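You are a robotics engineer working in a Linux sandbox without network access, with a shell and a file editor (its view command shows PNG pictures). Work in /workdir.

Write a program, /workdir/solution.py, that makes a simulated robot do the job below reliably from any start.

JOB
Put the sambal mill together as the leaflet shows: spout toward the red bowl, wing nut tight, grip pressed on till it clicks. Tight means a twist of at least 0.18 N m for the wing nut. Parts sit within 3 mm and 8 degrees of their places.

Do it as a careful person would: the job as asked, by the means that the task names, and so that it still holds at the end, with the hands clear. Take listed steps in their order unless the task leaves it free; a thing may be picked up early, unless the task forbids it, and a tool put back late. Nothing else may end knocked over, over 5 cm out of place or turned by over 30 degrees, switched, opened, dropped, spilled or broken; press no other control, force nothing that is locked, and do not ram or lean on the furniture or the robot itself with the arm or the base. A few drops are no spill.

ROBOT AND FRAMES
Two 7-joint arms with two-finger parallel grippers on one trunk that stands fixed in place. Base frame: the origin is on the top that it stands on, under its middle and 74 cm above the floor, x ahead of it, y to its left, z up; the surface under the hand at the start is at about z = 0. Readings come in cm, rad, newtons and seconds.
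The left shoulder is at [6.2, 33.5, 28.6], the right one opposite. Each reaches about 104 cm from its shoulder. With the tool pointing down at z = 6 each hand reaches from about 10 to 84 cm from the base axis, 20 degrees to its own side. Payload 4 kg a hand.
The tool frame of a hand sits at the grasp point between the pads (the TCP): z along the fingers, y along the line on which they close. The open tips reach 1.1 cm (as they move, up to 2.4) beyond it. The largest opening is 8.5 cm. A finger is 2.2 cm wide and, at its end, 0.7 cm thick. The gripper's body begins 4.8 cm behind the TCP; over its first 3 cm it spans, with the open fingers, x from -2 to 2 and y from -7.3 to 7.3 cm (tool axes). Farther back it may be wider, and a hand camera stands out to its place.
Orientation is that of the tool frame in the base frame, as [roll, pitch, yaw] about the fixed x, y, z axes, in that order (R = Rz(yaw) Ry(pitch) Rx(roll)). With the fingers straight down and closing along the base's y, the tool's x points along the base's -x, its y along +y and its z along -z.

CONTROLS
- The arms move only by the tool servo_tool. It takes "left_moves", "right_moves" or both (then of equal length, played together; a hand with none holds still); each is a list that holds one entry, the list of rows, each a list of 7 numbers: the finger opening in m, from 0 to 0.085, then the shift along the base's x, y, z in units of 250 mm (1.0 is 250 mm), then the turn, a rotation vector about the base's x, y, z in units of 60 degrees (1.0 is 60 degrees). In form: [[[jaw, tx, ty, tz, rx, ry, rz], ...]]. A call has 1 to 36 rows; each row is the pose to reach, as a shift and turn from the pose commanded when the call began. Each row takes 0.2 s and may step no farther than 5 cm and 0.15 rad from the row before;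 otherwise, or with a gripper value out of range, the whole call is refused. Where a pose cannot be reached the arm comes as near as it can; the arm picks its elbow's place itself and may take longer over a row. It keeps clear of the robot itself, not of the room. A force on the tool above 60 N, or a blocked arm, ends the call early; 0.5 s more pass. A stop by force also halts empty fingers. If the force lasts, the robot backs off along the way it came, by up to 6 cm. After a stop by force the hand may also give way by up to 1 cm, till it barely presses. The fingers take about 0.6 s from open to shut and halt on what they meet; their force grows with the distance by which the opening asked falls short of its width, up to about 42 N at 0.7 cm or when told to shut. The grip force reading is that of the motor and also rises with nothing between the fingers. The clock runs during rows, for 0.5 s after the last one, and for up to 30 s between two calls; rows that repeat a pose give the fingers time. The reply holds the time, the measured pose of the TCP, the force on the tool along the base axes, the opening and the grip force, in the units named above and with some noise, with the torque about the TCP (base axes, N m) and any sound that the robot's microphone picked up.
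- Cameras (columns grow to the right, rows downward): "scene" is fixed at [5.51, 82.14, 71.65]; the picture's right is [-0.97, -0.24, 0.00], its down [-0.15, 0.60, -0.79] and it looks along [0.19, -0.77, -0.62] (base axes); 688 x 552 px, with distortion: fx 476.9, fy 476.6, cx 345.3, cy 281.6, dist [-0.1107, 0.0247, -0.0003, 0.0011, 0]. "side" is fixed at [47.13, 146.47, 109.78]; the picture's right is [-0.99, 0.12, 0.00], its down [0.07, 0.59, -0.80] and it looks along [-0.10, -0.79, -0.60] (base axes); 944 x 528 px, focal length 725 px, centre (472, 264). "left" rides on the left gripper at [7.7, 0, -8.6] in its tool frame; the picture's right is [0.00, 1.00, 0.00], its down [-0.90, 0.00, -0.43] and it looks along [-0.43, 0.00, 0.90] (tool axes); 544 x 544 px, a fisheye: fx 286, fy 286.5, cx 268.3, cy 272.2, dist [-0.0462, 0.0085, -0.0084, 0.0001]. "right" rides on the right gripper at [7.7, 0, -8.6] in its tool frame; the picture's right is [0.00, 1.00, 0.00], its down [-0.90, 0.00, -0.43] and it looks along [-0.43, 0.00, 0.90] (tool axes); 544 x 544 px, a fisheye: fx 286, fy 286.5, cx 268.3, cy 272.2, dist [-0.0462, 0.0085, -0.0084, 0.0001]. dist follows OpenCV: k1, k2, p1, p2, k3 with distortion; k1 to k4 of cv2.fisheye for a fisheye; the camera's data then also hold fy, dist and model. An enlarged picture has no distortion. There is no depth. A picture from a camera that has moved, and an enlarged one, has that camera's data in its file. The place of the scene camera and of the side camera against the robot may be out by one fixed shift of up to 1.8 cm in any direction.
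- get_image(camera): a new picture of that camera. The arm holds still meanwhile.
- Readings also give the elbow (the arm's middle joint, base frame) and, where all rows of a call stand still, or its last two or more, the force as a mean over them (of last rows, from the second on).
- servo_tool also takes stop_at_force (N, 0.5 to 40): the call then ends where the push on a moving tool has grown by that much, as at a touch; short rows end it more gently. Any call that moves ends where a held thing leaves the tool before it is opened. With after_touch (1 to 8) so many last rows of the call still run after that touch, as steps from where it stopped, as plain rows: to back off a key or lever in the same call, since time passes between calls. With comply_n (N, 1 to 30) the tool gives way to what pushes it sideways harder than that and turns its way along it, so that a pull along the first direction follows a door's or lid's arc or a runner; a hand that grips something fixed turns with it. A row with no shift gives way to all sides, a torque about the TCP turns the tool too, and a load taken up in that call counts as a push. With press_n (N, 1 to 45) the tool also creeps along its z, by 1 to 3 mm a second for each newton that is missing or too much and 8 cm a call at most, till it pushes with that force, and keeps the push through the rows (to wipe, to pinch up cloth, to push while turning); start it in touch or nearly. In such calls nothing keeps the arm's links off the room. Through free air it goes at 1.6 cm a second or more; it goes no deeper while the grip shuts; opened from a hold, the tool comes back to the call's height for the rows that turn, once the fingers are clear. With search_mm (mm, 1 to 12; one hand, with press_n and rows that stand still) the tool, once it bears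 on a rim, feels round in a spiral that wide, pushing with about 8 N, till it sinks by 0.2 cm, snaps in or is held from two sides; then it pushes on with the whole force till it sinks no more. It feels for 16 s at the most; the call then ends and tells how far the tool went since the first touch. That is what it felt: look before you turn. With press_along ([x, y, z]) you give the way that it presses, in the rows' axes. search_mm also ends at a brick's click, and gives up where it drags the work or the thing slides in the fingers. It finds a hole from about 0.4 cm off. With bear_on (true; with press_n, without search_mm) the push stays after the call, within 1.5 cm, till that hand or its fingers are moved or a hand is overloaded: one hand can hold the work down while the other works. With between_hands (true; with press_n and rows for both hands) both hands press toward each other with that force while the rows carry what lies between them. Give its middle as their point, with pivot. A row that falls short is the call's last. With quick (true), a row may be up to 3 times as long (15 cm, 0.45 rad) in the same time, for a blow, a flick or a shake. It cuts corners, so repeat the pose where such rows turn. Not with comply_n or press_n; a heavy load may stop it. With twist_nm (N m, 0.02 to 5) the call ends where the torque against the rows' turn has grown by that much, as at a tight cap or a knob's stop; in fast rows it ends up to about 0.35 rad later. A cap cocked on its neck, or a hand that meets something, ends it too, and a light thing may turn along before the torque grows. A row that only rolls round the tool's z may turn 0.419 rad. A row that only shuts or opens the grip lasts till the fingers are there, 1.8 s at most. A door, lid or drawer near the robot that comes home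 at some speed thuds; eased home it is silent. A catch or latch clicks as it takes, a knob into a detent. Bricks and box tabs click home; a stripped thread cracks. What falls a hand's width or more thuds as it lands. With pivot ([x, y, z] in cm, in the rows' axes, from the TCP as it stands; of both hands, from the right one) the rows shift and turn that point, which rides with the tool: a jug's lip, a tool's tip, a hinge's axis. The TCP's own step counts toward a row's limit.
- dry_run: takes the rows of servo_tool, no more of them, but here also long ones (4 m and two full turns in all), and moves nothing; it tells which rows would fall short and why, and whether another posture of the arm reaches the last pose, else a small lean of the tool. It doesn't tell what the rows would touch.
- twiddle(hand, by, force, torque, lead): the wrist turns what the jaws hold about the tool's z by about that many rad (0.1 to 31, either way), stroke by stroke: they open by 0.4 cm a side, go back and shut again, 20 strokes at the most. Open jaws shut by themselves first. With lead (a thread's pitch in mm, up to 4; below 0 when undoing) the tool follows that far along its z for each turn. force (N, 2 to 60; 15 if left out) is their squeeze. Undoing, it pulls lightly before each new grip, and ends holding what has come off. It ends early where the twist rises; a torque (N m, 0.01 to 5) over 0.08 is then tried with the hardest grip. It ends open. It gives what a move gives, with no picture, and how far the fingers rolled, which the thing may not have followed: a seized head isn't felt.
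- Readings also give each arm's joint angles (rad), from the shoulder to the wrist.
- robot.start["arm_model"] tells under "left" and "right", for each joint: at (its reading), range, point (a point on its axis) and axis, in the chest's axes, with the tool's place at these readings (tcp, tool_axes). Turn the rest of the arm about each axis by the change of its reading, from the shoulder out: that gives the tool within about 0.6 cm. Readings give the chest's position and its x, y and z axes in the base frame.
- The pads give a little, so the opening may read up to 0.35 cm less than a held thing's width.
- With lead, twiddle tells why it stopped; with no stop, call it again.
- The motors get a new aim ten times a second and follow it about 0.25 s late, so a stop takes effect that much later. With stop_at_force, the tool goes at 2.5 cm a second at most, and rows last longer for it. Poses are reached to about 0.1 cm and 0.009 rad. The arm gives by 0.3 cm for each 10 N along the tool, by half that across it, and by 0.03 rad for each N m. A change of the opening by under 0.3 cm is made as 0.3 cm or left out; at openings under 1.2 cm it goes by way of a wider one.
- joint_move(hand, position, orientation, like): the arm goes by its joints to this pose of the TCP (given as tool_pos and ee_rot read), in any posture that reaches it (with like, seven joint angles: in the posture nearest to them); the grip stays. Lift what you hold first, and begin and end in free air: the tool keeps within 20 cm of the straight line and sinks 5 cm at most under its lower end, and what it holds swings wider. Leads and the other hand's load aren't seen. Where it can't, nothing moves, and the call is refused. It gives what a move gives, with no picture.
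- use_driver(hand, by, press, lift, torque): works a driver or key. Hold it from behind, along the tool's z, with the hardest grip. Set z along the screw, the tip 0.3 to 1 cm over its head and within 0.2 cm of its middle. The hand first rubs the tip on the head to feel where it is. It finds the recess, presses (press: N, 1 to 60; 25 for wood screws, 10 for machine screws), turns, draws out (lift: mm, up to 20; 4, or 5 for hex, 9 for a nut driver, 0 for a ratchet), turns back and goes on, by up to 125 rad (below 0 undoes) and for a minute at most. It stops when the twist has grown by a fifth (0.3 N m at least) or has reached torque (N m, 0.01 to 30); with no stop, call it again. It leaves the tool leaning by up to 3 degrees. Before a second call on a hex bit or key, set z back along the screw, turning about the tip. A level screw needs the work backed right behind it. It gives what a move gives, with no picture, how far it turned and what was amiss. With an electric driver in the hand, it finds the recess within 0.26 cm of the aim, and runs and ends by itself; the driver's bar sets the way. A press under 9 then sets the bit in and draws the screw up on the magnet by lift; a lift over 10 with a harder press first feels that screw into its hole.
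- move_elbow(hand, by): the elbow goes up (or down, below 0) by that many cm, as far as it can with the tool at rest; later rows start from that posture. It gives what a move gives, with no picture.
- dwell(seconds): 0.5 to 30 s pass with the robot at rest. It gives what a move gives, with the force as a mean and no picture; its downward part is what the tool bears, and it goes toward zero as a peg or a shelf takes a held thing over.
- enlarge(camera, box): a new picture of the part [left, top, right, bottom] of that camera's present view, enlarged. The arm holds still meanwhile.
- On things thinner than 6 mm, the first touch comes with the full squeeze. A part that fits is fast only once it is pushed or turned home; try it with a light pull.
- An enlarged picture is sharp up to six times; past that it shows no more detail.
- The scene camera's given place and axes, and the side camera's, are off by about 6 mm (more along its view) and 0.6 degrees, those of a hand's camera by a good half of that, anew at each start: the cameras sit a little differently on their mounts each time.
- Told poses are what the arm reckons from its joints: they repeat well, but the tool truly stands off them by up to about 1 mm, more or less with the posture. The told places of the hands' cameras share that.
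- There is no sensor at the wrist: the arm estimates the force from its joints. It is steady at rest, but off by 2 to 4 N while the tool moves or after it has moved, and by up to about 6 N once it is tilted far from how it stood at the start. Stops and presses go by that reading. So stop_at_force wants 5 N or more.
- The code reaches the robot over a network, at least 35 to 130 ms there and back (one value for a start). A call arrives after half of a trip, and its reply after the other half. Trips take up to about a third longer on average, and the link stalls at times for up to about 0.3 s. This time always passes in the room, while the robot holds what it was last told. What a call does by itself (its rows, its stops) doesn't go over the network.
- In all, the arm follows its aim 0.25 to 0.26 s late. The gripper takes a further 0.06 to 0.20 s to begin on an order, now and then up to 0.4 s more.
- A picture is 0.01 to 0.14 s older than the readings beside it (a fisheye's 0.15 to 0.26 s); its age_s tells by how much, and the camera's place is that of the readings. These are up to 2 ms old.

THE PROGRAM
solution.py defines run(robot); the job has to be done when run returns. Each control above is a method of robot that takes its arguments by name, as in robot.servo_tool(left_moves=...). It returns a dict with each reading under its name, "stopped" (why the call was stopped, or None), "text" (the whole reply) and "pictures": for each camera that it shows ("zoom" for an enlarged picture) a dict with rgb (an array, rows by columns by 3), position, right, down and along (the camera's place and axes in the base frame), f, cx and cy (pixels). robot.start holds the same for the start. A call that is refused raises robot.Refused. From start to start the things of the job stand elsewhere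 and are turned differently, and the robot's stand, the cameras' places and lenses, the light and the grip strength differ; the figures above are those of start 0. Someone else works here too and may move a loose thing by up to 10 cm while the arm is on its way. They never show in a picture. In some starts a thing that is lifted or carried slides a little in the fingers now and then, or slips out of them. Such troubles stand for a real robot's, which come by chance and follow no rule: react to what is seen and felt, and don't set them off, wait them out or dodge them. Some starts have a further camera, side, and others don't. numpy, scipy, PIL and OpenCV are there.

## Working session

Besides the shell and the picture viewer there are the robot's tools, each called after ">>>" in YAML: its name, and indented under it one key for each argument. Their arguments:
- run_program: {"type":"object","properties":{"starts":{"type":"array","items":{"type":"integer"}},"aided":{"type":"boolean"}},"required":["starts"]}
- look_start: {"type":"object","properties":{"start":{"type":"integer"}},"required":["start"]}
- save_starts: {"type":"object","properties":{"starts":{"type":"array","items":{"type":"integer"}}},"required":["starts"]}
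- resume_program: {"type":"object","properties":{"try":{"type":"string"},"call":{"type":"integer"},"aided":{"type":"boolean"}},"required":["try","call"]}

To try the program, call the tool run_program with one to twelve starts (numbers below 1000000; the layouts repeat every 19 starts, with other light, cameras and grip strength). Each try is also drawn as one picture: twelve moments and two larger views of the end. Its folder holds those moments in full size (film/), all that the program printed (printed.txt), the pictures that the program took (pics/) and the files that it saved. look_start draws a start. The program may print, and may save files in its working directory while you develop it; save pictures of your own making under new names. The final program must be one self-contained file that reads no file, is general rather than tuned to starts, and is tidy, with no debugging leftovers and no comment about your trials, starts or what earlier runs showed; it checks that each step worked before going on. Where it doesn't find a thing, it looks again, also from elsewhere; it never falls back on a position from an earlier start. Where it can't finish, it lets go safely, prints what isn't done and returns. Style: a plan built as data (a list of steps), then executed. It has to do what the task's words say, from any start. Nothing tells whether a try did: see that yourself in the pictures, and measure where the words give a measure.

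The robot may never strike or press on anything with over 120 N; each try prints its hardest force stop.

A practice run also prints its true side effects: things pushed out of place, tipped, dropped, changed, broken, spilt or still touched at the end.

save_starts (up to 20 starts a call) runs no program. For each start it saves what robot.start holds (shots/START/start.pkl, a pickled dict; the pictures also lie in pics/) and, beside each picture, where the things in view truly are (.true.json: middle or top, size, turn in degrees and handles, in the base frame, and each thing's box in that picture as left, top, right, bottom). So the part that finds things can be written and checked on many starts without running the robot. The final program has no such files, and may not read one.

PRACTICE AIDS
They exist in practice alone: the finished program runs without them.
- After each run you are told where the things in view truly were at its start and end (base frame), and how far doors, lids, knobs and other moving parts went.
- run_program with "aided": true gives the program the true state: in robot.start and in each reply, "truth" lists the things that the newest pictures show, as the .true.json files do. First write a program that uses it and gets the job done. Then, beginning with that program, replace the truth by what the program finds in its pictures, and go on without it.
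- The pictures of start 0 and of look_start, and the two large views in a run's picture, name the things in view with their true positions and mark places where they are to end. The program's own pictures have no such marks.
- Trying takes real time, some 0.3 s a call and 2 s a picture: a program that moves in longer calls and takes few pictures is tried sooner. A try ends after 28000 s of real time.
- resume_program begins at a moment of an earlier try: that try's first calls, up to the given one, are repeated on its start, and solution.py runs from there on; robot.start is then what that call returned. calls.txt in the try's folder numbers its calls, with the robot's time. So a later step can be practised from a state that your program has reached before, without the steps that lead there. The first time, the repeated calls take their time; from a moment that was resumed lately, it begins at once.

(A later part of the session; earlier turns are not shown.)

```bash
cd /workdir; wc -l src/*.py dev/*.py; cat src/00_head.py src/10_geom.py src/20_arm.py
```

```text
    30 src/00_head.py
   122 src/10_geom.py
   134 src/20_arm.py
   127 src/30_shapes.py
   177 src/40_parts.py
   221 src/50_views.py
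   132 src/60_hand.py
    91 src/70_routes.py
   119 src/75_survey.py
   144 src/80_cell.py
   176 src/85_moves.py
   288 src/90_steps.py
    72 src/95_plan.py
    19 dev/common.py
     7 dev/d1.py
    11 dev/d2.py
     4 dev/d3.py
    17 dev/d4.py
     9 dev/d5.py
    10 dev/d6.py
    14 dev/d7.py
    10 dev/d8.py
   107 dev/dims.py
    20 dev/e1.py
    15 dev/e2.py
    13 dev/e3.py
    11 dev/e4.py
    13 dev/e5.py
     1 dev/e6.py
     9 dev/ed.py
    12 dev/h_aid.py
    83 dev/hook.py
    45 dev/joint.py
     1 dev/layouts.py
    67 dev/lib0.py
    13 dev/lib1.py
    36 dev/meas.py
    10 dev/mont.py
    12 dev/o1.py
    15 dev/o2.py
    16 dev/o3.py
    24 dev/o4.py
    27 dev/offline.py
    99 dev/old_shapes.py
   216 dev/old_views.py
    11 dev/p1.py
    27 dev/p2.py
    25 dev/p3.py
    48 dev/p4.py
    84 dev/r_exp.py
    32 dev/r_survey.py
     8 dev/resume.py
     9 dev/stack.py
    11 dev/t_arm.py
    17 dev/t_det.py
    17 dev/t_plan.py
  3088 total
"""Assemble the sambal mill as its leaflet shows.

The hand cameras find the mill and its parts by fitting edge models. Each part
is then picked up, measured in the fingers, lined up with the spindle (or the
crank pin), lowered until it is seated, and checked. The job is the list PLAN
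near the end of this file. Lengths are in cm, angles in rad, poses are 4x4.
"""
import itertools
import re
from dataclasses import dataclass, field

import cv2
import numpy as np
from scipy import ndimage
from scipy.sparse import csgraph
from scipy.spatial.transform import Rotation

DEG = np.pi / 180
UP = np.array([0.0, 0.0, 1.0])
AROUND = np.arange(24) * 15 * DEG


class Trouble(Exception):
    """A step did not work out; it may be tried again."""


class NoWay(Trouble):
    """An arm cannot get to where it should."""


# ---------------------------------------------------------------- geometry

def frame(at=(0, 0, 0), yaw=0.0, pitch=0.0, roll=0.0):
    pose = np.eye(4)
    pose[:3, :3] = Rotation.from_euler("xyz", [roll, pitch, yaw]).as_matrix()
    pose[:3, 3] = at
    return pose


def inverse(pose):
    return np.linalg.inv(pose)


def shifted(pose, by):
    pose = pose.copy()
    pose[..., :3, 3] += by
    return pose


def nudged(pose, step):
    """The pose shifted by step[:3] and turned in place by step[3:], in its parent's axes."""
    pose = shifted(pose, step[:3])
    pose[:3, :3] = Rotation.from_rotvec(step[3:]).as_matrix() @ pose[:3, :3]
    return pose


def difference(start, goal):
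    """The step that nudges start onto goal."""
    turn = Rotation.from_matrix(goal[:3, :3] @ start[:3, :3].T).as_rotvec()
    return np.r_[goal[:3, 3] - start[:3, 3], turn]


def apply(pose, points):
    if np.ndim(points) == 1:
        return pose[..., :3, :3] @ points + pose[..., :3, 3]
    return np.asarray(points, float) @ np.swapaxes(pose[..., :3, :3], -1, -2) + pose[..., None, :3, 3]


def unit(v):
    return v / np.maximum(np.linalg.norm(v, axis=-1, keepdims=True), 1e-9)


def wrap(angle, period=2 * np.pi):
    return (angle + period / 2) % period - period / 2


def yaw_of(pose):
    return np.arctan2(pose[1, 0], pose[0, 0])


def tilt_of(pose):
    return np.arccos(np.clip(pose[2, 2], -1, 1))


def pointing_down(at, yaw, lean=0.0):
    """A tool pose with the camera side toward yaw and the wrist leaning to that side by lean."""
    return frame(at, yaw, lean) @ frame(roll=np.pi)


def along(a, b, count):
    return np.linspace(np.asarray(a, float), np.asarray(b, float), count)


def balls(centres, radius):
    centres = np.asarray(centres, float).reshape(-1, 3)
    return np.c_[centres, np.full(len(centres), radius)]


def carry(pose, balls):
    return np.c_[apply(pose, balls[:, :3]), balls[:, 3]]


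def grid(xs, ys, zs):
    return list(itertools.product(xs, ys, zs))


# ---------------------------------------------------------------- obstacles
# An obstacle is a function that gives the signed distance of points from it.

def _outside(gaps):
    return np.linalg.norm(np.maximum(gaps, 0), axis=-1) + np.minimum(gaps.max(axis=-1), 0)


def box(pose, low, high):
    middle, half = (np.add(high, low) / 2, np.subtract(high, low) / 2)
    return lambda p: _outside(np.abs((p - pose[:3, 3]) @ pose[:3, :3] - middle) - half)


def drum(pose, radius, bottom, top, bore=-np.inf):
    def distance(p):
        p = (p - pose[:3, 3]) @ pose[:3, :3]
        out = np.hypot(p[..., 0], p[..., 1])
        return _outside(np.stack([np.maximum(out - radius, bore - out),
                                  np.abs(p[..., 2] - (top + bottom) / 2) - (top - bottom) / 2], -1))
    return distance


def rod_distance(p, a, b):
    t = np.clip(np.sum((p - a) * (b - a), -1, keepdims=True)
                / np.maximum(np.sum((b - a) ** 2, -1, keepdims=True), 1e-9), 0, 1)
    return np.linalg.norm(p - a - t * (b - a), axis=-1)


def rod(a, b, radius):
    return lambda p: rod_distance(p, np.asarray(a, float), np.asarray(b, float)) - radius


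def wall(point, normal):
    return lambda p: (p - point) @ normal


def padded(obstacle, margin):
    return lambda p: obstacle(p) - margin


TRUNK = [drum(frame(), 5.3, 0, 4.8), drum(frame(), 3.8, 0, 9),
         box(frame(), (-11, -2.9, 7.8), (6.4, 2.9, 10.5)),
         rod((0, 0, 10), (-16, 0, 71), 2.2), rod((-16, 0, 71), (-11, 0, 85), 8)]
TRUNK_BALLS = np.vstack([balls([(0, 0, 1), (0, 0, 3.5)], 5.4), balls(along((-9, 0, 9), (4.5, 0, 9), 5), 3.4),
                         balls(along((0, 0, 10), (-16, 0, 71), 18), 2.6)])


# ---------------------------------------------------------------- arm and gripper shape

OPEN = 8.5


def fingertip(opening):
    """How far the fingertips reach beyond the TCP."""
    return np.sqrt(5.75 ** 2 - (opening / 2 - 0.57) ** 2) - 3.3


def finger_balls(opening):
    """Balls (x, y, z, radius) in the tool frame that fill both fingers and their links."""
    half, tip = opening / 2, fingertip(opening)
    shut = 0.8 * (1 - opening / OPEN)
    knuckle = (3.06 + 3.15 * np.cos(shut) + 0.61 * np.sin(shut),
               -8.35 + 3.15 * np.sin(shut) - 0.61 * np.cos(shut))
    side = [balls(grid((-0.75, 0, 0.75), [half + 0.35], tip - np.linspace(0.35, 3.4, 6)), 0.37),
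            balls(grid((-0.3, 0.3), [half + 0.85], tip - np.array([0.9, 1.9, 2.9])), 0.5)]
    for x in (-1, 1):
        side += [balls(along((1.25 * x, 1.32, -7.75), (0.9 * x, half + 0.75, tip - 4.4), 6), 0.7),
                 balls(along((0.7 * x, half + 2.5, tip - 4.9), (0.7 * x, *knuckle), 5), 0.75)]
    side = np.vstack(side)
    return np.vstack([side, side * (1, -1, 1, 1)])


BODY_BALLS = np.vstack([
    balls(grid([0], (-1.2, 1.2), [-6.2]), 1.5), balls(grid([0], (-2.6, 0, 2.6), [-8.3]), 1.7),
    balls([(2.8 * np.cos(a), 2.8 * np.sin(a), -10.3) for a in np.arange(8) * np.pi / 4], 1.1),
    balls(along((0, 0, -12.7), (0, 0, -23), 5), 3.95), balls([(0, 0, -26.5)], 4.6),
    balls(grid([-4.85], (-1.1, 0, 1.1), (-8.4, -10, -11.6)), 0.7),
    balls([(8.3, 0, -9.8)], 2.15), balls([(5.3, 0, -11.4)], 0.9),
    balls(grid([6.3], (-3, 0, 3), [-14.8]), 2.1)])


def hand_balls(opening, margin=0.5):
    return np.vstack([finger_balls(opening), BODY_BALLS + (0, 0, 0, margin)])


def _about(axis, angle):
    """Rotation matrices about y (1) or z (2)."""
    i, j = ((2, 0), (0, 1))[axis - 1]
    m = np.zeros(angle.shape + (3, 3))
    m[..., axis, axis] = 1
    m[..., i, i] = m[..., j, j] = np.cos(angle)
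    m[..., j, i] = np.sin(angle)
    m[..., i, j] = -np.sin(angle)
    return m


def _zyz(m):
    return np.stack([np.arctan2(m[..., 1, 2], m[..., 0, 2]), np.arccos(np.clip(m[..., 2, 2], -1, 1)),
                     np.arctan2(m[..., 2, 1], -m[..., 2, 0])], -1)


class Arm:
    """The arm as ball joint, hinge and ball joint; sizes come from the robot's own model."""

    def __init__(self, start, side):
        model = start["arm_model"][side]
        chest = frame(start["chest position"])
        chest[:3, :3] = np.array(start["chest axes"]).T
        points, axes = apply(chest, model["point"]), np.array(model["axis"]) @ chest[:3, :3].T
        links = unit(np.array([UP, points[3] - points[1], points[5] - points[3], points[6] - points[5]]))
        self.signs = np.ones(7)
        self.signs[::2] = np.sign(np.sum(links * axes[::2], axis=1))
        self.shoulder = np.r_[points[0, :2], points[1, 2]]
        self.upper, self.fore = np.linalg.norm(points[[3, 5]] - points[[1, 3]], axis=1)
        self.hand = np.linalg.norm(apply(chest, model["tcp"]) - points[5])
        self.limits = np.array(model["range"])
        self.column = drum(frame(self.shoulder), 5.0, -self.shoulder[2], 6)

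    def joints(self, tool, swivel=0.0):
        """Joint angles for tool poses, the elbow swivelled away from its highest place."""
        reach = tool[..., :3, 3] - self.hand * tool[..., :3, 2] - self.shoulder
        line = unit(reach)
        span = np.clip(np.linalg.norm(reach, axis=-1, keepdims=True),
                       self.upper - self.fore + 0.1, self.upper + self.fore - 1e-3)
        out = (self.upper ** 2 + span ** 2 - self.fore ** 2) / (2 * span)
        high = unit(UP - line[..., 2:] * line)
        aside = np.cos(swivel) * high + np.sin(swivel) * np.cross(line, high)
        elbow = out * line + np.sqrt(self.upper ** 2 - out ** 2) * aside
        upper, fore = unit(elbow), unit(span * line - elbow)
        hinge = unit(np.cross(upper, fore))
        first = _zyz(np.stack([np.cross(hinge, upper), hinge, upper], -1))
        first = np.where(np.abs(first[..., 2:]) > np.pi / 2, wrap(first * (1, -1, 1) + (np.pi, 0, np.pi)), first)
        last = _zyz(np.stack([np.cross(hinge, fore), hinge, fore], -2) @ tool[..., :3, :3] * (-1, -1, 1))
        bend = np.arccos(np.clip(np.sum(upper * fore, -1, keepdims=True), -1, 1))
        return np.concatenate([first, bend, last], -1) * self.signs

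    def posture(self, joints):
        """Elbow, wrist and tool pose for joint angles."""
        angles = joints * self.signs
        turn, at, places = np.eye(3), self.shoulder, []
        for k, length in enumerate((self.upper, self.fore, self.hand)):
            turn = turn @ _about(2, angles[..., 2 * k]) @ _about(1, angles[..., 2 * k + 1])
            at = at + length * turn[..., 2]
            places.append(at)
        tool = np.zeros(joints.shape[:-1] + (4, 4))
        tool[..., :3, :3] = turn @ _about(2, angles[..., 6] + np.pi)
        tool[..., :3, 3], tool[..., 3, 3] = at, 1
        return places[0], places[1], tool

    def slack(self, joints):
        """The least distance of a joint from its stops."""
        room = np.minimum(joints - self.limits[:, 0], self.limits[:, 1] - joints)
        room[..., 3::2] = np.minimum(room[..., 3::2], np.abs(joints[..., 3::2]) - 0.3)
        return room.min(axis=-1)

    def balls(self, joints, opening):
        """Balls in the base frame that cover the arm and its hand."""
        elbow, wrist, tool = self.posture(joints)
        return np.vstack([balls(along(self.shoulder * (1, 1, 0), self.shoulder, 7), 5.0),
                          balls(along(self.shoulder, elbow, 9), 6.0), balls(along(elbow, wrist, 8), 5.5),
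                          carry(tool, hand_balls(opening, 0.1))])

    def obstacles(self, joints):
        elbow, wrist, tool = self.posture(joints)
        return [self.column, rod(self.shoulder, elbow, 7), rod(elbow, wrist, 6.5),
                rod(wrist, tool[:3, 3], 5), rod(apply(tool, (2, 0, -14)), apply(tool, (2, 0, -6)), 9.5)]

    def clearance(self, joints, carried, obstacles):
        """The least gap between the arm, with the balls that ride on its tool, and the obstacles."""
        elbow, wrist, tool = self.posture(joints)
        riding = apply(tool, carried[:, :3])
        share = np.linspace(0, 1, 6)[:, None]
        links = np.concatenate([self.shoulder + (0.4 + 0.6 * share) * (elbow - self.shoulder)[..., None, :],
                                elbow[..., None, :] + share * (wrist - elbow)[..., None, :]], -2)
        centres = np.concatenate([riding, links], -2)
        radii = np.r_[carried[:, 3], np.full(6, 8.0), np.linspace(8.5, 6.5, 6)]
        gaps = [(obstacle(centres) - radii).min(axis=-1) for obstacle in obstacles]
        own = np.minimum(self.column(riding), rod_distance(riding, self.shoulder, elbow[..., None, :]) - 5.5)
        return np.min(gaps + [(own - carried[:, 3]).min(axis=-1) - 1.0], axis=0)
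```

```bash
cd /workdir; cat src/30_shapes.py src/40_parts.py
```

```text
# ---------------------------------------------------------------- edge models
# Edges are arrays of short segments, each a pair of points.

def strokes(corners, step):
    points = [along(a, b, 2 + int(np.linalg.norm(b - a) / step)) for a, b in zip(corners, corners[1:])]
    return np.vstack([np.stack([line[:-1], line[1:]], 1) for line in points])


def ring(radius, z, sides, step):
    count = sides or max(32, int(2 * np.pi * radius / step))
    angles = (np.arange(count + 1) + 0.5) * 2 * np.pi / count
    radius = radius / np.cos(np.pi / count)
    corners = np.c_[radius * np.cos(angles), radius * np.sin(angles), np.full(count + 1, z)]
    return strokes(corners, step) if sides else np.stack([corners[:-1], corners[1:]], 1)


class Solid:
    """A body made from a closed flat outline; a hole counts as a little wider, a body as narrower."""
    CELL = 0.02

    def __init__(self, outline, at=None):
        self.outline = np.array(outline, float)
        self.place = frame() if at is None else at
        self.home = inverse(self.place)
        self.corner = self.outline.min(axis=0) - 4 * self.CELL
        cells = np.round((self.outline - self.corner) / self.CELL).astype(np.int32)
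        filled = cv2.fillPoly(np.zeros(cells.max(axis=0)[::-1] + 5, np.uint8), [cells], 1)
        self.filled = np.array([change(filled, np.ones((5, 5), np.uint8)) for change in (cv2.erode, cv2.dilate)], bool)

    def covers(self, across, up, hole):
        column, row = (np.clip((value - low) / self.CELL + 0.5, 0, size - 1).astype(int)
                       for value, low, size in zip((across, up), self.corner, self.filled.shape[::-1]))
        return self.filled[int(hole), row, column]


class Turned(Solid):
    """A (radius, height) outline swept round z: smoothly, or as a polygon with a flat toward x.

    The corners listed in soft are rounded, and notch is half the width of an opening toward x.
    """

    def __init__(self, outline, sides=0, at=None, soft=(), notch=0.0):
        super().__init__([(radius or -0.1, z) for radius, z in outline], at)
        self.sides, self.soft, self.notch = sides, soft, notch

    def in_notch(self, p):
        return (p[..., 0] > 0) & (np.abs(p[..., 1]) < self.notch)

    def holds(self, points, hole=False):
        p = apply(self.home, points)
        radius = np.hypot(p[..., 0], p[..., 1])
        if self.sides:
            radius = radius * np.cos(wrap(np.arctan2(p[..., 1], p[..., 0]), 2 * np.pi / self.sides))
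        return self.covers(radius, p[..., 2], hole) & ~self.in_notch(p)

    def edges(self, eye, step):
        """The creases, and the outline as seen from the eye."""
        x, y, z = apply(self.home, eye)
        found = []
        for k, (r0, z0) in enumerate(self.outline):
            (r_, z_), (r1, z1) = self.outline[k - 1], self.outline[(k + 1) % len(self.outline)]
            if r0 > 0:
                line = ring(r0, z0, self.sides, step)
                out = line.mean(axis=1)[:, :2] @ (x, y) / r0 - r0
                facing = ((z0 - z_) * out - (r0 - r_) * (z - z0)) * ((z1 - z0) * out - (r1 - r0) * (z - z0))
                found.append(line[facing < 0] if k in self.soft else line)
            if min(r0, r1) <= 0 or z0 == z1:
                continue
            if self.sides:
                angles = (np.arange(self.sides) + 0.5) * 2 * np.pi / self.sides
                r0, r1 = np.array([r0, r1]) / np.cos(np.pi / self.sides)
            else:
                lean = (r0 + (r1 - r0) / (z1 - z0) * (z - z0)) / max(np.hypot(x, y), 1e-6)
                angles = np.arctan2(y, x) + np.arccos(lean) * np.array([-1, 1]) if abs(lean) < 1 else ()
            found += [strokes(np.array([(r0 * np.cos(a), r0 * np.sin(a), z0),
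                                        (r1 * np.cos(a), r1 * np.sin(a), z1)]), step) for a in angles]
        found = np.vstack(found)
        return apply(self.place, found[~self.in_notch(found.mean(axis=1))])


class Slab(Solid):
    """An (x, z) outline that reaches from y = near to y = far."""

    def __init__(self, outline, near, far, at=None):
        super().__init__(outline, at)
        self.near, self.far = near, far

    def holds(self, points, hole=False):
        p = apply(self.home, points)
        between = np.abs(2 * p[..., 1] - self.near - self.far) < abs(self.far - self.near) - 4 * self.CELL
        return between & self.covers(p[..., 0], p[..., 2], hole)

    def edges(self, eye, step):
        faces = np.array([np.insert(self.outline, 1, y, axis=1) for y in (self.near, self.far)])
        lines = [np.vstack([face, face[:1]]) for face in faces] + list(faces.swapaxes(0, 1))
        return apply(self.place, np.vstack([strokes(line, step) for line in lines]))


def tube(inner, outer, bottom, top, **options):
    return Turned([(inner, bottom), (outer, bottom), (outer, top), (inner, top)], **options)


def block(low, high):
    (x0, y0, z0), (x1, y1, z1) = low, high
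    return Slab([(x0, z0), (x1, z0), (x1, z1), (x0, z1)], y0, y1)


@dataclass
class Shape:
    solids: list
    holes: list = field(default_factory=list)     # solids cut out of the others
    plain: list = field(default_factory=list)     # solids that hide edges but show none

    def edge_points(self, eye, step):
        """Points on the edges and the edges' directions there."""
        found = np.vstack([solid.edges(eye, step) for solid in self.solids + self.holes])
        return found.mean(axis=1), unit(found[:, 1] - found[:, 0])

    def hides(self, points, eye):
        steps = np.r_[np.arange(0.04, 0.6, 0.06), np.arange(0.6, 6, 0.13), np.arange(6, 22, 0.3)]
        path = points[:, None] + unit(eye - points)[:, None] * steps[:, None]
        inside = np.any([solid.holds(path) for solid in self.solids + self.plain], axis=0)
        for hole in self.holes:
            inside &= ~hole.holds(path, True)
        return inside.any(axis=1)


# ---------------------------------------------------------------- the mill and its parts
# Each thing's frame lies on its axis, at its underside. The mill's y points at the bowl.

# Colours are ranges of log red/green and of log blue/green, less those of the table; so shadows hardly matter.
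GREY, YELLOW, BROWN = ((-0.2, 0.1), (0.04, 0.3)), ((0, 0.6), (-1.5, -0.15)), ((0.16, 1), (-0.5, 0.1))
GREEN, BLUE = ((-2, -0.2), (-1, 0.12)), ((-2, -0.2), (0.2, 2))
RED, PURPLE = ((0.45, 3), (-1, 0.25)), ((0.25, 2), (0.3, 2))


@dataclass(eq=False)
class Thing:
    name: str
    colour: tuple
    shape: Shape
    bulk: list               # drums (x, radius, bottom, top, perhaps a bore) that enclose it
    period: float = 0.0      # the turn about z after which it is the same; 0 if it is round
    box: tuple = None        # the corners of a box that belongs to its bulk
    falls: tuple = ()        # (pitch, roll) in degrees of the ways that it may lie other than upright

    def obstacles(self, pose):
        return ([drum(pose @ frame((x, 0, 0)), *size) for x, *size in self.bulk]
                + ([box(pose, *self.box)] if self.box else []))

    def resting(self, pitch=0, roll=0):
        """Its pose on the table, tipped by so many degrees, with its middle over the origin."""
        pose = frame(pitch=pitch * DEG, roll=roll * DEG)
        points = apply(pose, np.vstack([solid.edges(99 * UP, 1.0) for solid in self.shape.solids]).reshape(-1, 3))
        return shifted(pose, -np.r_[(points.min(axis=0) + points.max(axis=0))[:2] / 2, points[:, 2].min()])

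    def balls(self):
        return np.array([(x, 0, (bottom + top) / 2, np.hypot(radius, (top - bottom) / 2))
                         for x, radius, bottom, top, *_ in self.bulk])

    def outline(self):
        """Points round the thing."""
        return np.array([(x + radius * np.cos(a), radius * np.sin(a), z) for x, radius, bottom, top, *_ in self.bulk
                         for z in (bottom, top) for a in np.arange(8) * np.pi / 4])

    def turns(self, step=15 * DEG):
        """The turns about z that leave it as it is."""
        return np.arange(0, 2 * np.pi - 1e-6, self.period or step)


@dataclass(eq=False, kw_only=True)
class Part(Thing):
    holds: list
    spare_holds: list = ()   # good only for moving it to a better place


@dataclass
class Hold:
    tool: np.ndarray         # in the part's frame
    width: float
    cost: float


def holds(at, width, yaws, lean=0, back=0.0, aside=0.0, cost=0.0):
    """Holds that touch the point at with the pads' point back from the tips and aside from the middle."""
    return [Hold(pointing_down(at, yaw * DEG, lean * DEG) @ frame((-aside, 0, back - fingertip(width))), width, cost)
            for yaw in yaws]


def leaning(at, width, yaws, leans=(18, -18, 32, -32, -46, -58), cost=0.3):
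    """Holds that lean either way, with the lower corner of the fingertips just beside the point at."""
    return [hold for lean in leans for yaw in yaws
            for hold in holds(apply(frame(at, yaw * DEG), (0.25 / np.tan(lean * DEG), 0, 0)), width, [yaw], lean,
                              aside=1.1 * np.sign(lean), cost=cost + abs(lean) / 50)]


def on_wall(some, at, slope, yaws):
    """Holds moved from the origin to a sloping wall at the point at, and to other places round the part's axis."""
    return [Hold(frame(yaw=yaw * DEG) @ frame(at, roll=-slope * DEG) @ hold.tool, hold.width, hold.cost)
            for hold in some for yaw in yaws]


ORIGIN = (0, 0, 0)
ALL_ROUND = range(0, 360, 15)
SIXTH = 60 * DEG
SPINDLE_TOP = 20.85
CRANK_PIN = np.array([10.0, 0, 0])
HEX_TURN = frame(yaw=np.pi / 2)

MILL = Thing(
    "mill base", GREEN,
    Shape([block((-5.9, -6.37, 0), (5.9, 6.37, 0.9)), tube(0, 3.4, 4.9, 5.5),
           Turned([(0, 5.5), (0.955, 5.5), (0.955, 7.9), (0.83, 8.1), (0, 8.1)], 6, HEX_TURN),
           Turned([(0, 8.1), (0.4, 8.1), (0.4, 20.62), (0.24, SPINDLE_TOP), (0, SPINDLE_TOP)], soft=(2,))]
          + [tube(0, 0.48, 0.9, 1.36, sides=6, at=frame(at, np.pi / 2)) for at in grid((-4.7, 4.7), (-5.32, 5.32), [0])],
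          plain=[Turned([(0, 0.9), (3.3, 0.9), (1.9, 2.2), (1.9, 4.9), (0, 4.9)])]),
    [(0, 3.4, 0, 5.5), (0, 1.1, 0, 8.1), (0, 0.4, 0, SPINDLE_TOP)], np.pi, ((-5.9, -6.4, 0), (5.9, 6.4, 1.4)))

PAN = Part(
    "spouted pan", GREY,
    Shape([Turned([(0, 0), (5.26, 0), (5.51, 2.38), (5.26, 2.38), (5.0, 0.36), (0, 0.36)], notch=1.5),
           block((5.0, -1.33, 0), (9.2, 1.33, 0.34))]
          + [Slab([(5.2, 0), (9.2, 0), (9.2, 1.0), (5.2, 2.3)], 1.33 * y, 1.6 * y) for y in (-1, 1)],
          holes=[tube(0, 1.0, 0, 0.36, sides=6)], plain=[block((-1.5, -1.5, 0), (5.1, 1.5, 0.36))]),
    [(0, 5.5, 0, 2.4, 4.9), (0, 5.3, 0, 0.4), (7.6, 2.3, 0, 2.0)], 2 * np.pi, falls=[(180, 0)],
    holds=on_wall(holds(ORIGIN, 0.4, [0, 180]) + leaning(ORIGIN, 0.4, [0, 180], (18, -18), 0),
                  (0, 5.2, 0.6), 6, range(-30, 211, 15))
    + holds((8.4, 0, 0.15), 3.2, [0], 10, aside=1.1, cost=0.8) + holds((8.2, 0, 0.15), 3.2, [0], 25, aside=1.1, cost=1),
    spare_holds=on_wall(leaning(ORIGIN, 0.4, [0, 180], (-32, -46)), (0, 5.2, 0.6), 6, range(-30, 211, 30))
    + leaning((7.6, 0, 0.15), 3.2, [0, 180]))

LOWER_BURR = Part(
    "lower burr", GREY, Shape([Turned([(0.45, 0), (2.8, 0), (2.8, 3.0), (1.18, 3.0), (1.18, 2.7), (0.45, 2.7)])]),
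    [(0, 2.8, 0, 3.0)], falls=[(90, 0), (180, 0)],
    holds=holds((0, 0, 1.9), 5.5, ALL_ROUND, 39, back=1.0) + holds((0, 0, 1.9), 5.5, ALL_ROUND, -39, back=1.0, cost=0.5),
    spare_holds=holds((0, 0, 0.6), 5.5, ALL_ROUND) + leaning((0, 0, 0.6), 5.5, ALL_ROUND[::2]))

SPACER = Part(
    "brass spacer", YELLOW, Shape([tube(0.45, 1.1, 0, 0.6)]), [(0, 1.1, 0, 0.6)], falls=[(90, 0)],
    holds=holds((0, 0, 0.3), 2.15, ALL_ROUND, 39, back=0.5, aside=0.5) + leaning((0, 0, -0.1), 2.15, ALL_ROUND, (39, -39)),
    spare_holds=holds((0, 0, 0.12), 2.15, ALL_ROUND) + leaning((0, 0, 0.1), 2.15, ALL_ROUND[::2]))

UPPER_BURR = Part(
    "upper burr", GREY,
    Shape([Turned([(0, 0), (2.8, 0), (2.8, 1.6), (2.255, 1.6), (2.255, 2.4), (1.25, 2.4), (1.25, 7.8), (0, 7.8)]),
           tube(0, 0.805, 7.8, 9.4, sides=6)], holes=[tube(0, 0.45, 0, 9.4)]),
    [(0, 2.8, 0, 2.4), (0, 1.25, 2.4, 6), (0, 1.25, 6, 9.4)], SIXTH, falls=[(104, 0)],
    holds=holds((0, 0, 5.6), 2.5, ALL_ROUND) + leaning((0, 0, 4.8), 2.5, ALL_ROUND, (32, -32, -50, -70)))

HOPPER = Part(
    "hopper", GREY,
    Shape([Turned([(2.35, 0), (2.71, 0), (2.71, 2.0), (4.82, 5.3), (4.82, 5.8), (4.51, 5.8), (4.51, 5.3), (2.35, 2.1)])]),
    [(0, 2.8, 0, 2.0), (0, 3.9, 2.0, 3.8), (0, 4.82, 3.8, 5.8)], falls=[(68, 0), (180, 0)],
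    holds=on_wall(holds(ORIGIN, 0.7, [0, 180]), (0, 3.6, 3.8), 30, ALL_ROUND))

CRANK = Part(
    "crank", GREEN,
    Shape([tube(0, 1.54, 0, 1.6), block((1.0, -0.7, 0), (9.5, 0.7, 1.0)), tube(0, 1.18, 0, 1.0, at=frame(CRANK_PIN)),
           Turned([(0, 1.0), (0.4, 1.0), (0.4, 2.82), (0.29, 3.0), (0, 3.0)], at=frame(CRANK_PIN), soft=(2,))],
          holes=[tube(0, 0.842, 0, 1.6, sides=6)]),
    [(0, 1.55, 0, 1.6), *[(x, 0.95, 0, 1.0) for x in np.arange(2, 9, 1.3)], (10, 1.2, 0, 1.0), (10, 0.4, 0, 3.0)],
    2 * np.pi, falls=[(0, 90), (0, -90), (-7, 180)],
    holds=holds((3.1, 0, 0.15), 1.6, [0, 180]) + leaning((3.4, 0, 0.15), 1.6, [0, 180], (18, -18, 32, -32)),
    spare_holds=leaning((4.8, 0, 0.15), 1.6, [0, 180]) + leaning((0, 0, 0.15), 2.9, [-30, 30, 150, 210], cost=1.0)
    + leaning((10, 0, 1.15), 0.8, ALL_ROUND[::2], cost=1.5))

WASHER = Part(
    "nylon washer", GREY, Shape([tube(0.45, 1.46, 0, 0.9)]), [(0, 1.46, 0, 0.9)], falls=[(90, 0)],
    holds=holds((0, 0, 0.15), 2.9, ALL_ROUND), spare_holds=leaning((0, 0, 0.15), 2.9, ALL_ROUND[::2]))

WING = [(0.8, 0.17), (1.6, 0.4), (2.02, 1.77), (1.85, 2.08), (1.18, 2.08), (0.78, 1.4)]
NUT = Part(
    "wing nut", GREY,
    Shape([tube(0.43, 0.9, 0, 1.4)] + [Slab(WING, -0.17, 0.17, frame(yaw=yaw)) for yaw in (0, np.pi)]),
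    [(0, 0.9, 0, 1.4), (-1.4, 0.65, 0, 2.1), (1.4, 0.65, 0, 2.1)], np.pi, falls=[(0, 90), (18, 90), (-18, 90)],
    holds=holds((0, 0, 0.3), 1.8, [0, 180]),
    spare_holds=leaning((0, 0, 0.15), 1.8, [0, 180, -20, 20, 160, 200]) + leaning((0, 0, 0.6), 4.0, [90, 270], cost=0.8))

GRIP = Part(
    "crank grip", BROWN,
    Shape([Turned([(0, 0), (1.18, 0), (1.19, 2.0), (1.5, 4.54), (1.26, 5.55), (1.0, 5.8), (0, 5.8)], soft=(2, 3, 4, 5))]),
    [(0, 1.2, 0, 2.8), (0, 1.5, 2.8, 5.8)], falls=[(86, 0)],
    holds=holds((0, 0, 2.9), 3.0, ALL_ROUND) + leaning((0, 0, 3.2), 3.0, ALL_ROUND, (18, -18, 32, -32)),
    spare_holds=leaning((0, 0, 3.2), 3.0, ALL_ROUND, (-46, -58, -70)))

PARTS = [PAN, LOWER_BURR, SPACER, UPPER_BURR, HOPPER, CRANK, WASHER, NUT, GRIP]

BOWL = Thing(
    "red bowl", RED,
    Shape([Turned([(0, 0), (2.6, 0), (4.0, 1.8), (4.55, 4.1), (4.2, 4.1), (3.7, 1.9), (2.4, 0.4), (0, 0.4)], soft=(2, 5, 6))]),
    [(0, 4.6, 0, 4.1)])

PEGS = [(-2.8, 0, 1.6), (2.8, 0, 1.6)]      # where the spacer and the washer wait on the board
PEG_BOARD = Thing("peg board", BLUE, Shape([block((-5.5, -2.5, 0), (5.5, 2.5, 0.7))]),
                  [(x, 0.7, 0, z) for x, _, z in PEGS], np.pi, ((-5.5, -2.5, 0), (5.5, 2.5, 0.7)))

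TUB_HEIGHT = 8.0
TUBS = [Thing(name, colour, Shape([block((-11, -8, 7), (11, 8, TUB_HEIGHT))], plain=[block((-11, -8, 0), (11, 8, 7))]),
              [], np.pi, ((-11.3, -8.3, 0), (11.3, 8.3, TUB_HEIGHT)))
        for name, colour in (("chilli tub", RED), ("shallot tub", PURPLE))]

LEAFLET = Thing("leaflet", GREY, Shape([Slab([(0, 0.1), (14.9, 26.4), (14.95, 26.4)], -21, 21)]), [], 2 * np.pi)
```

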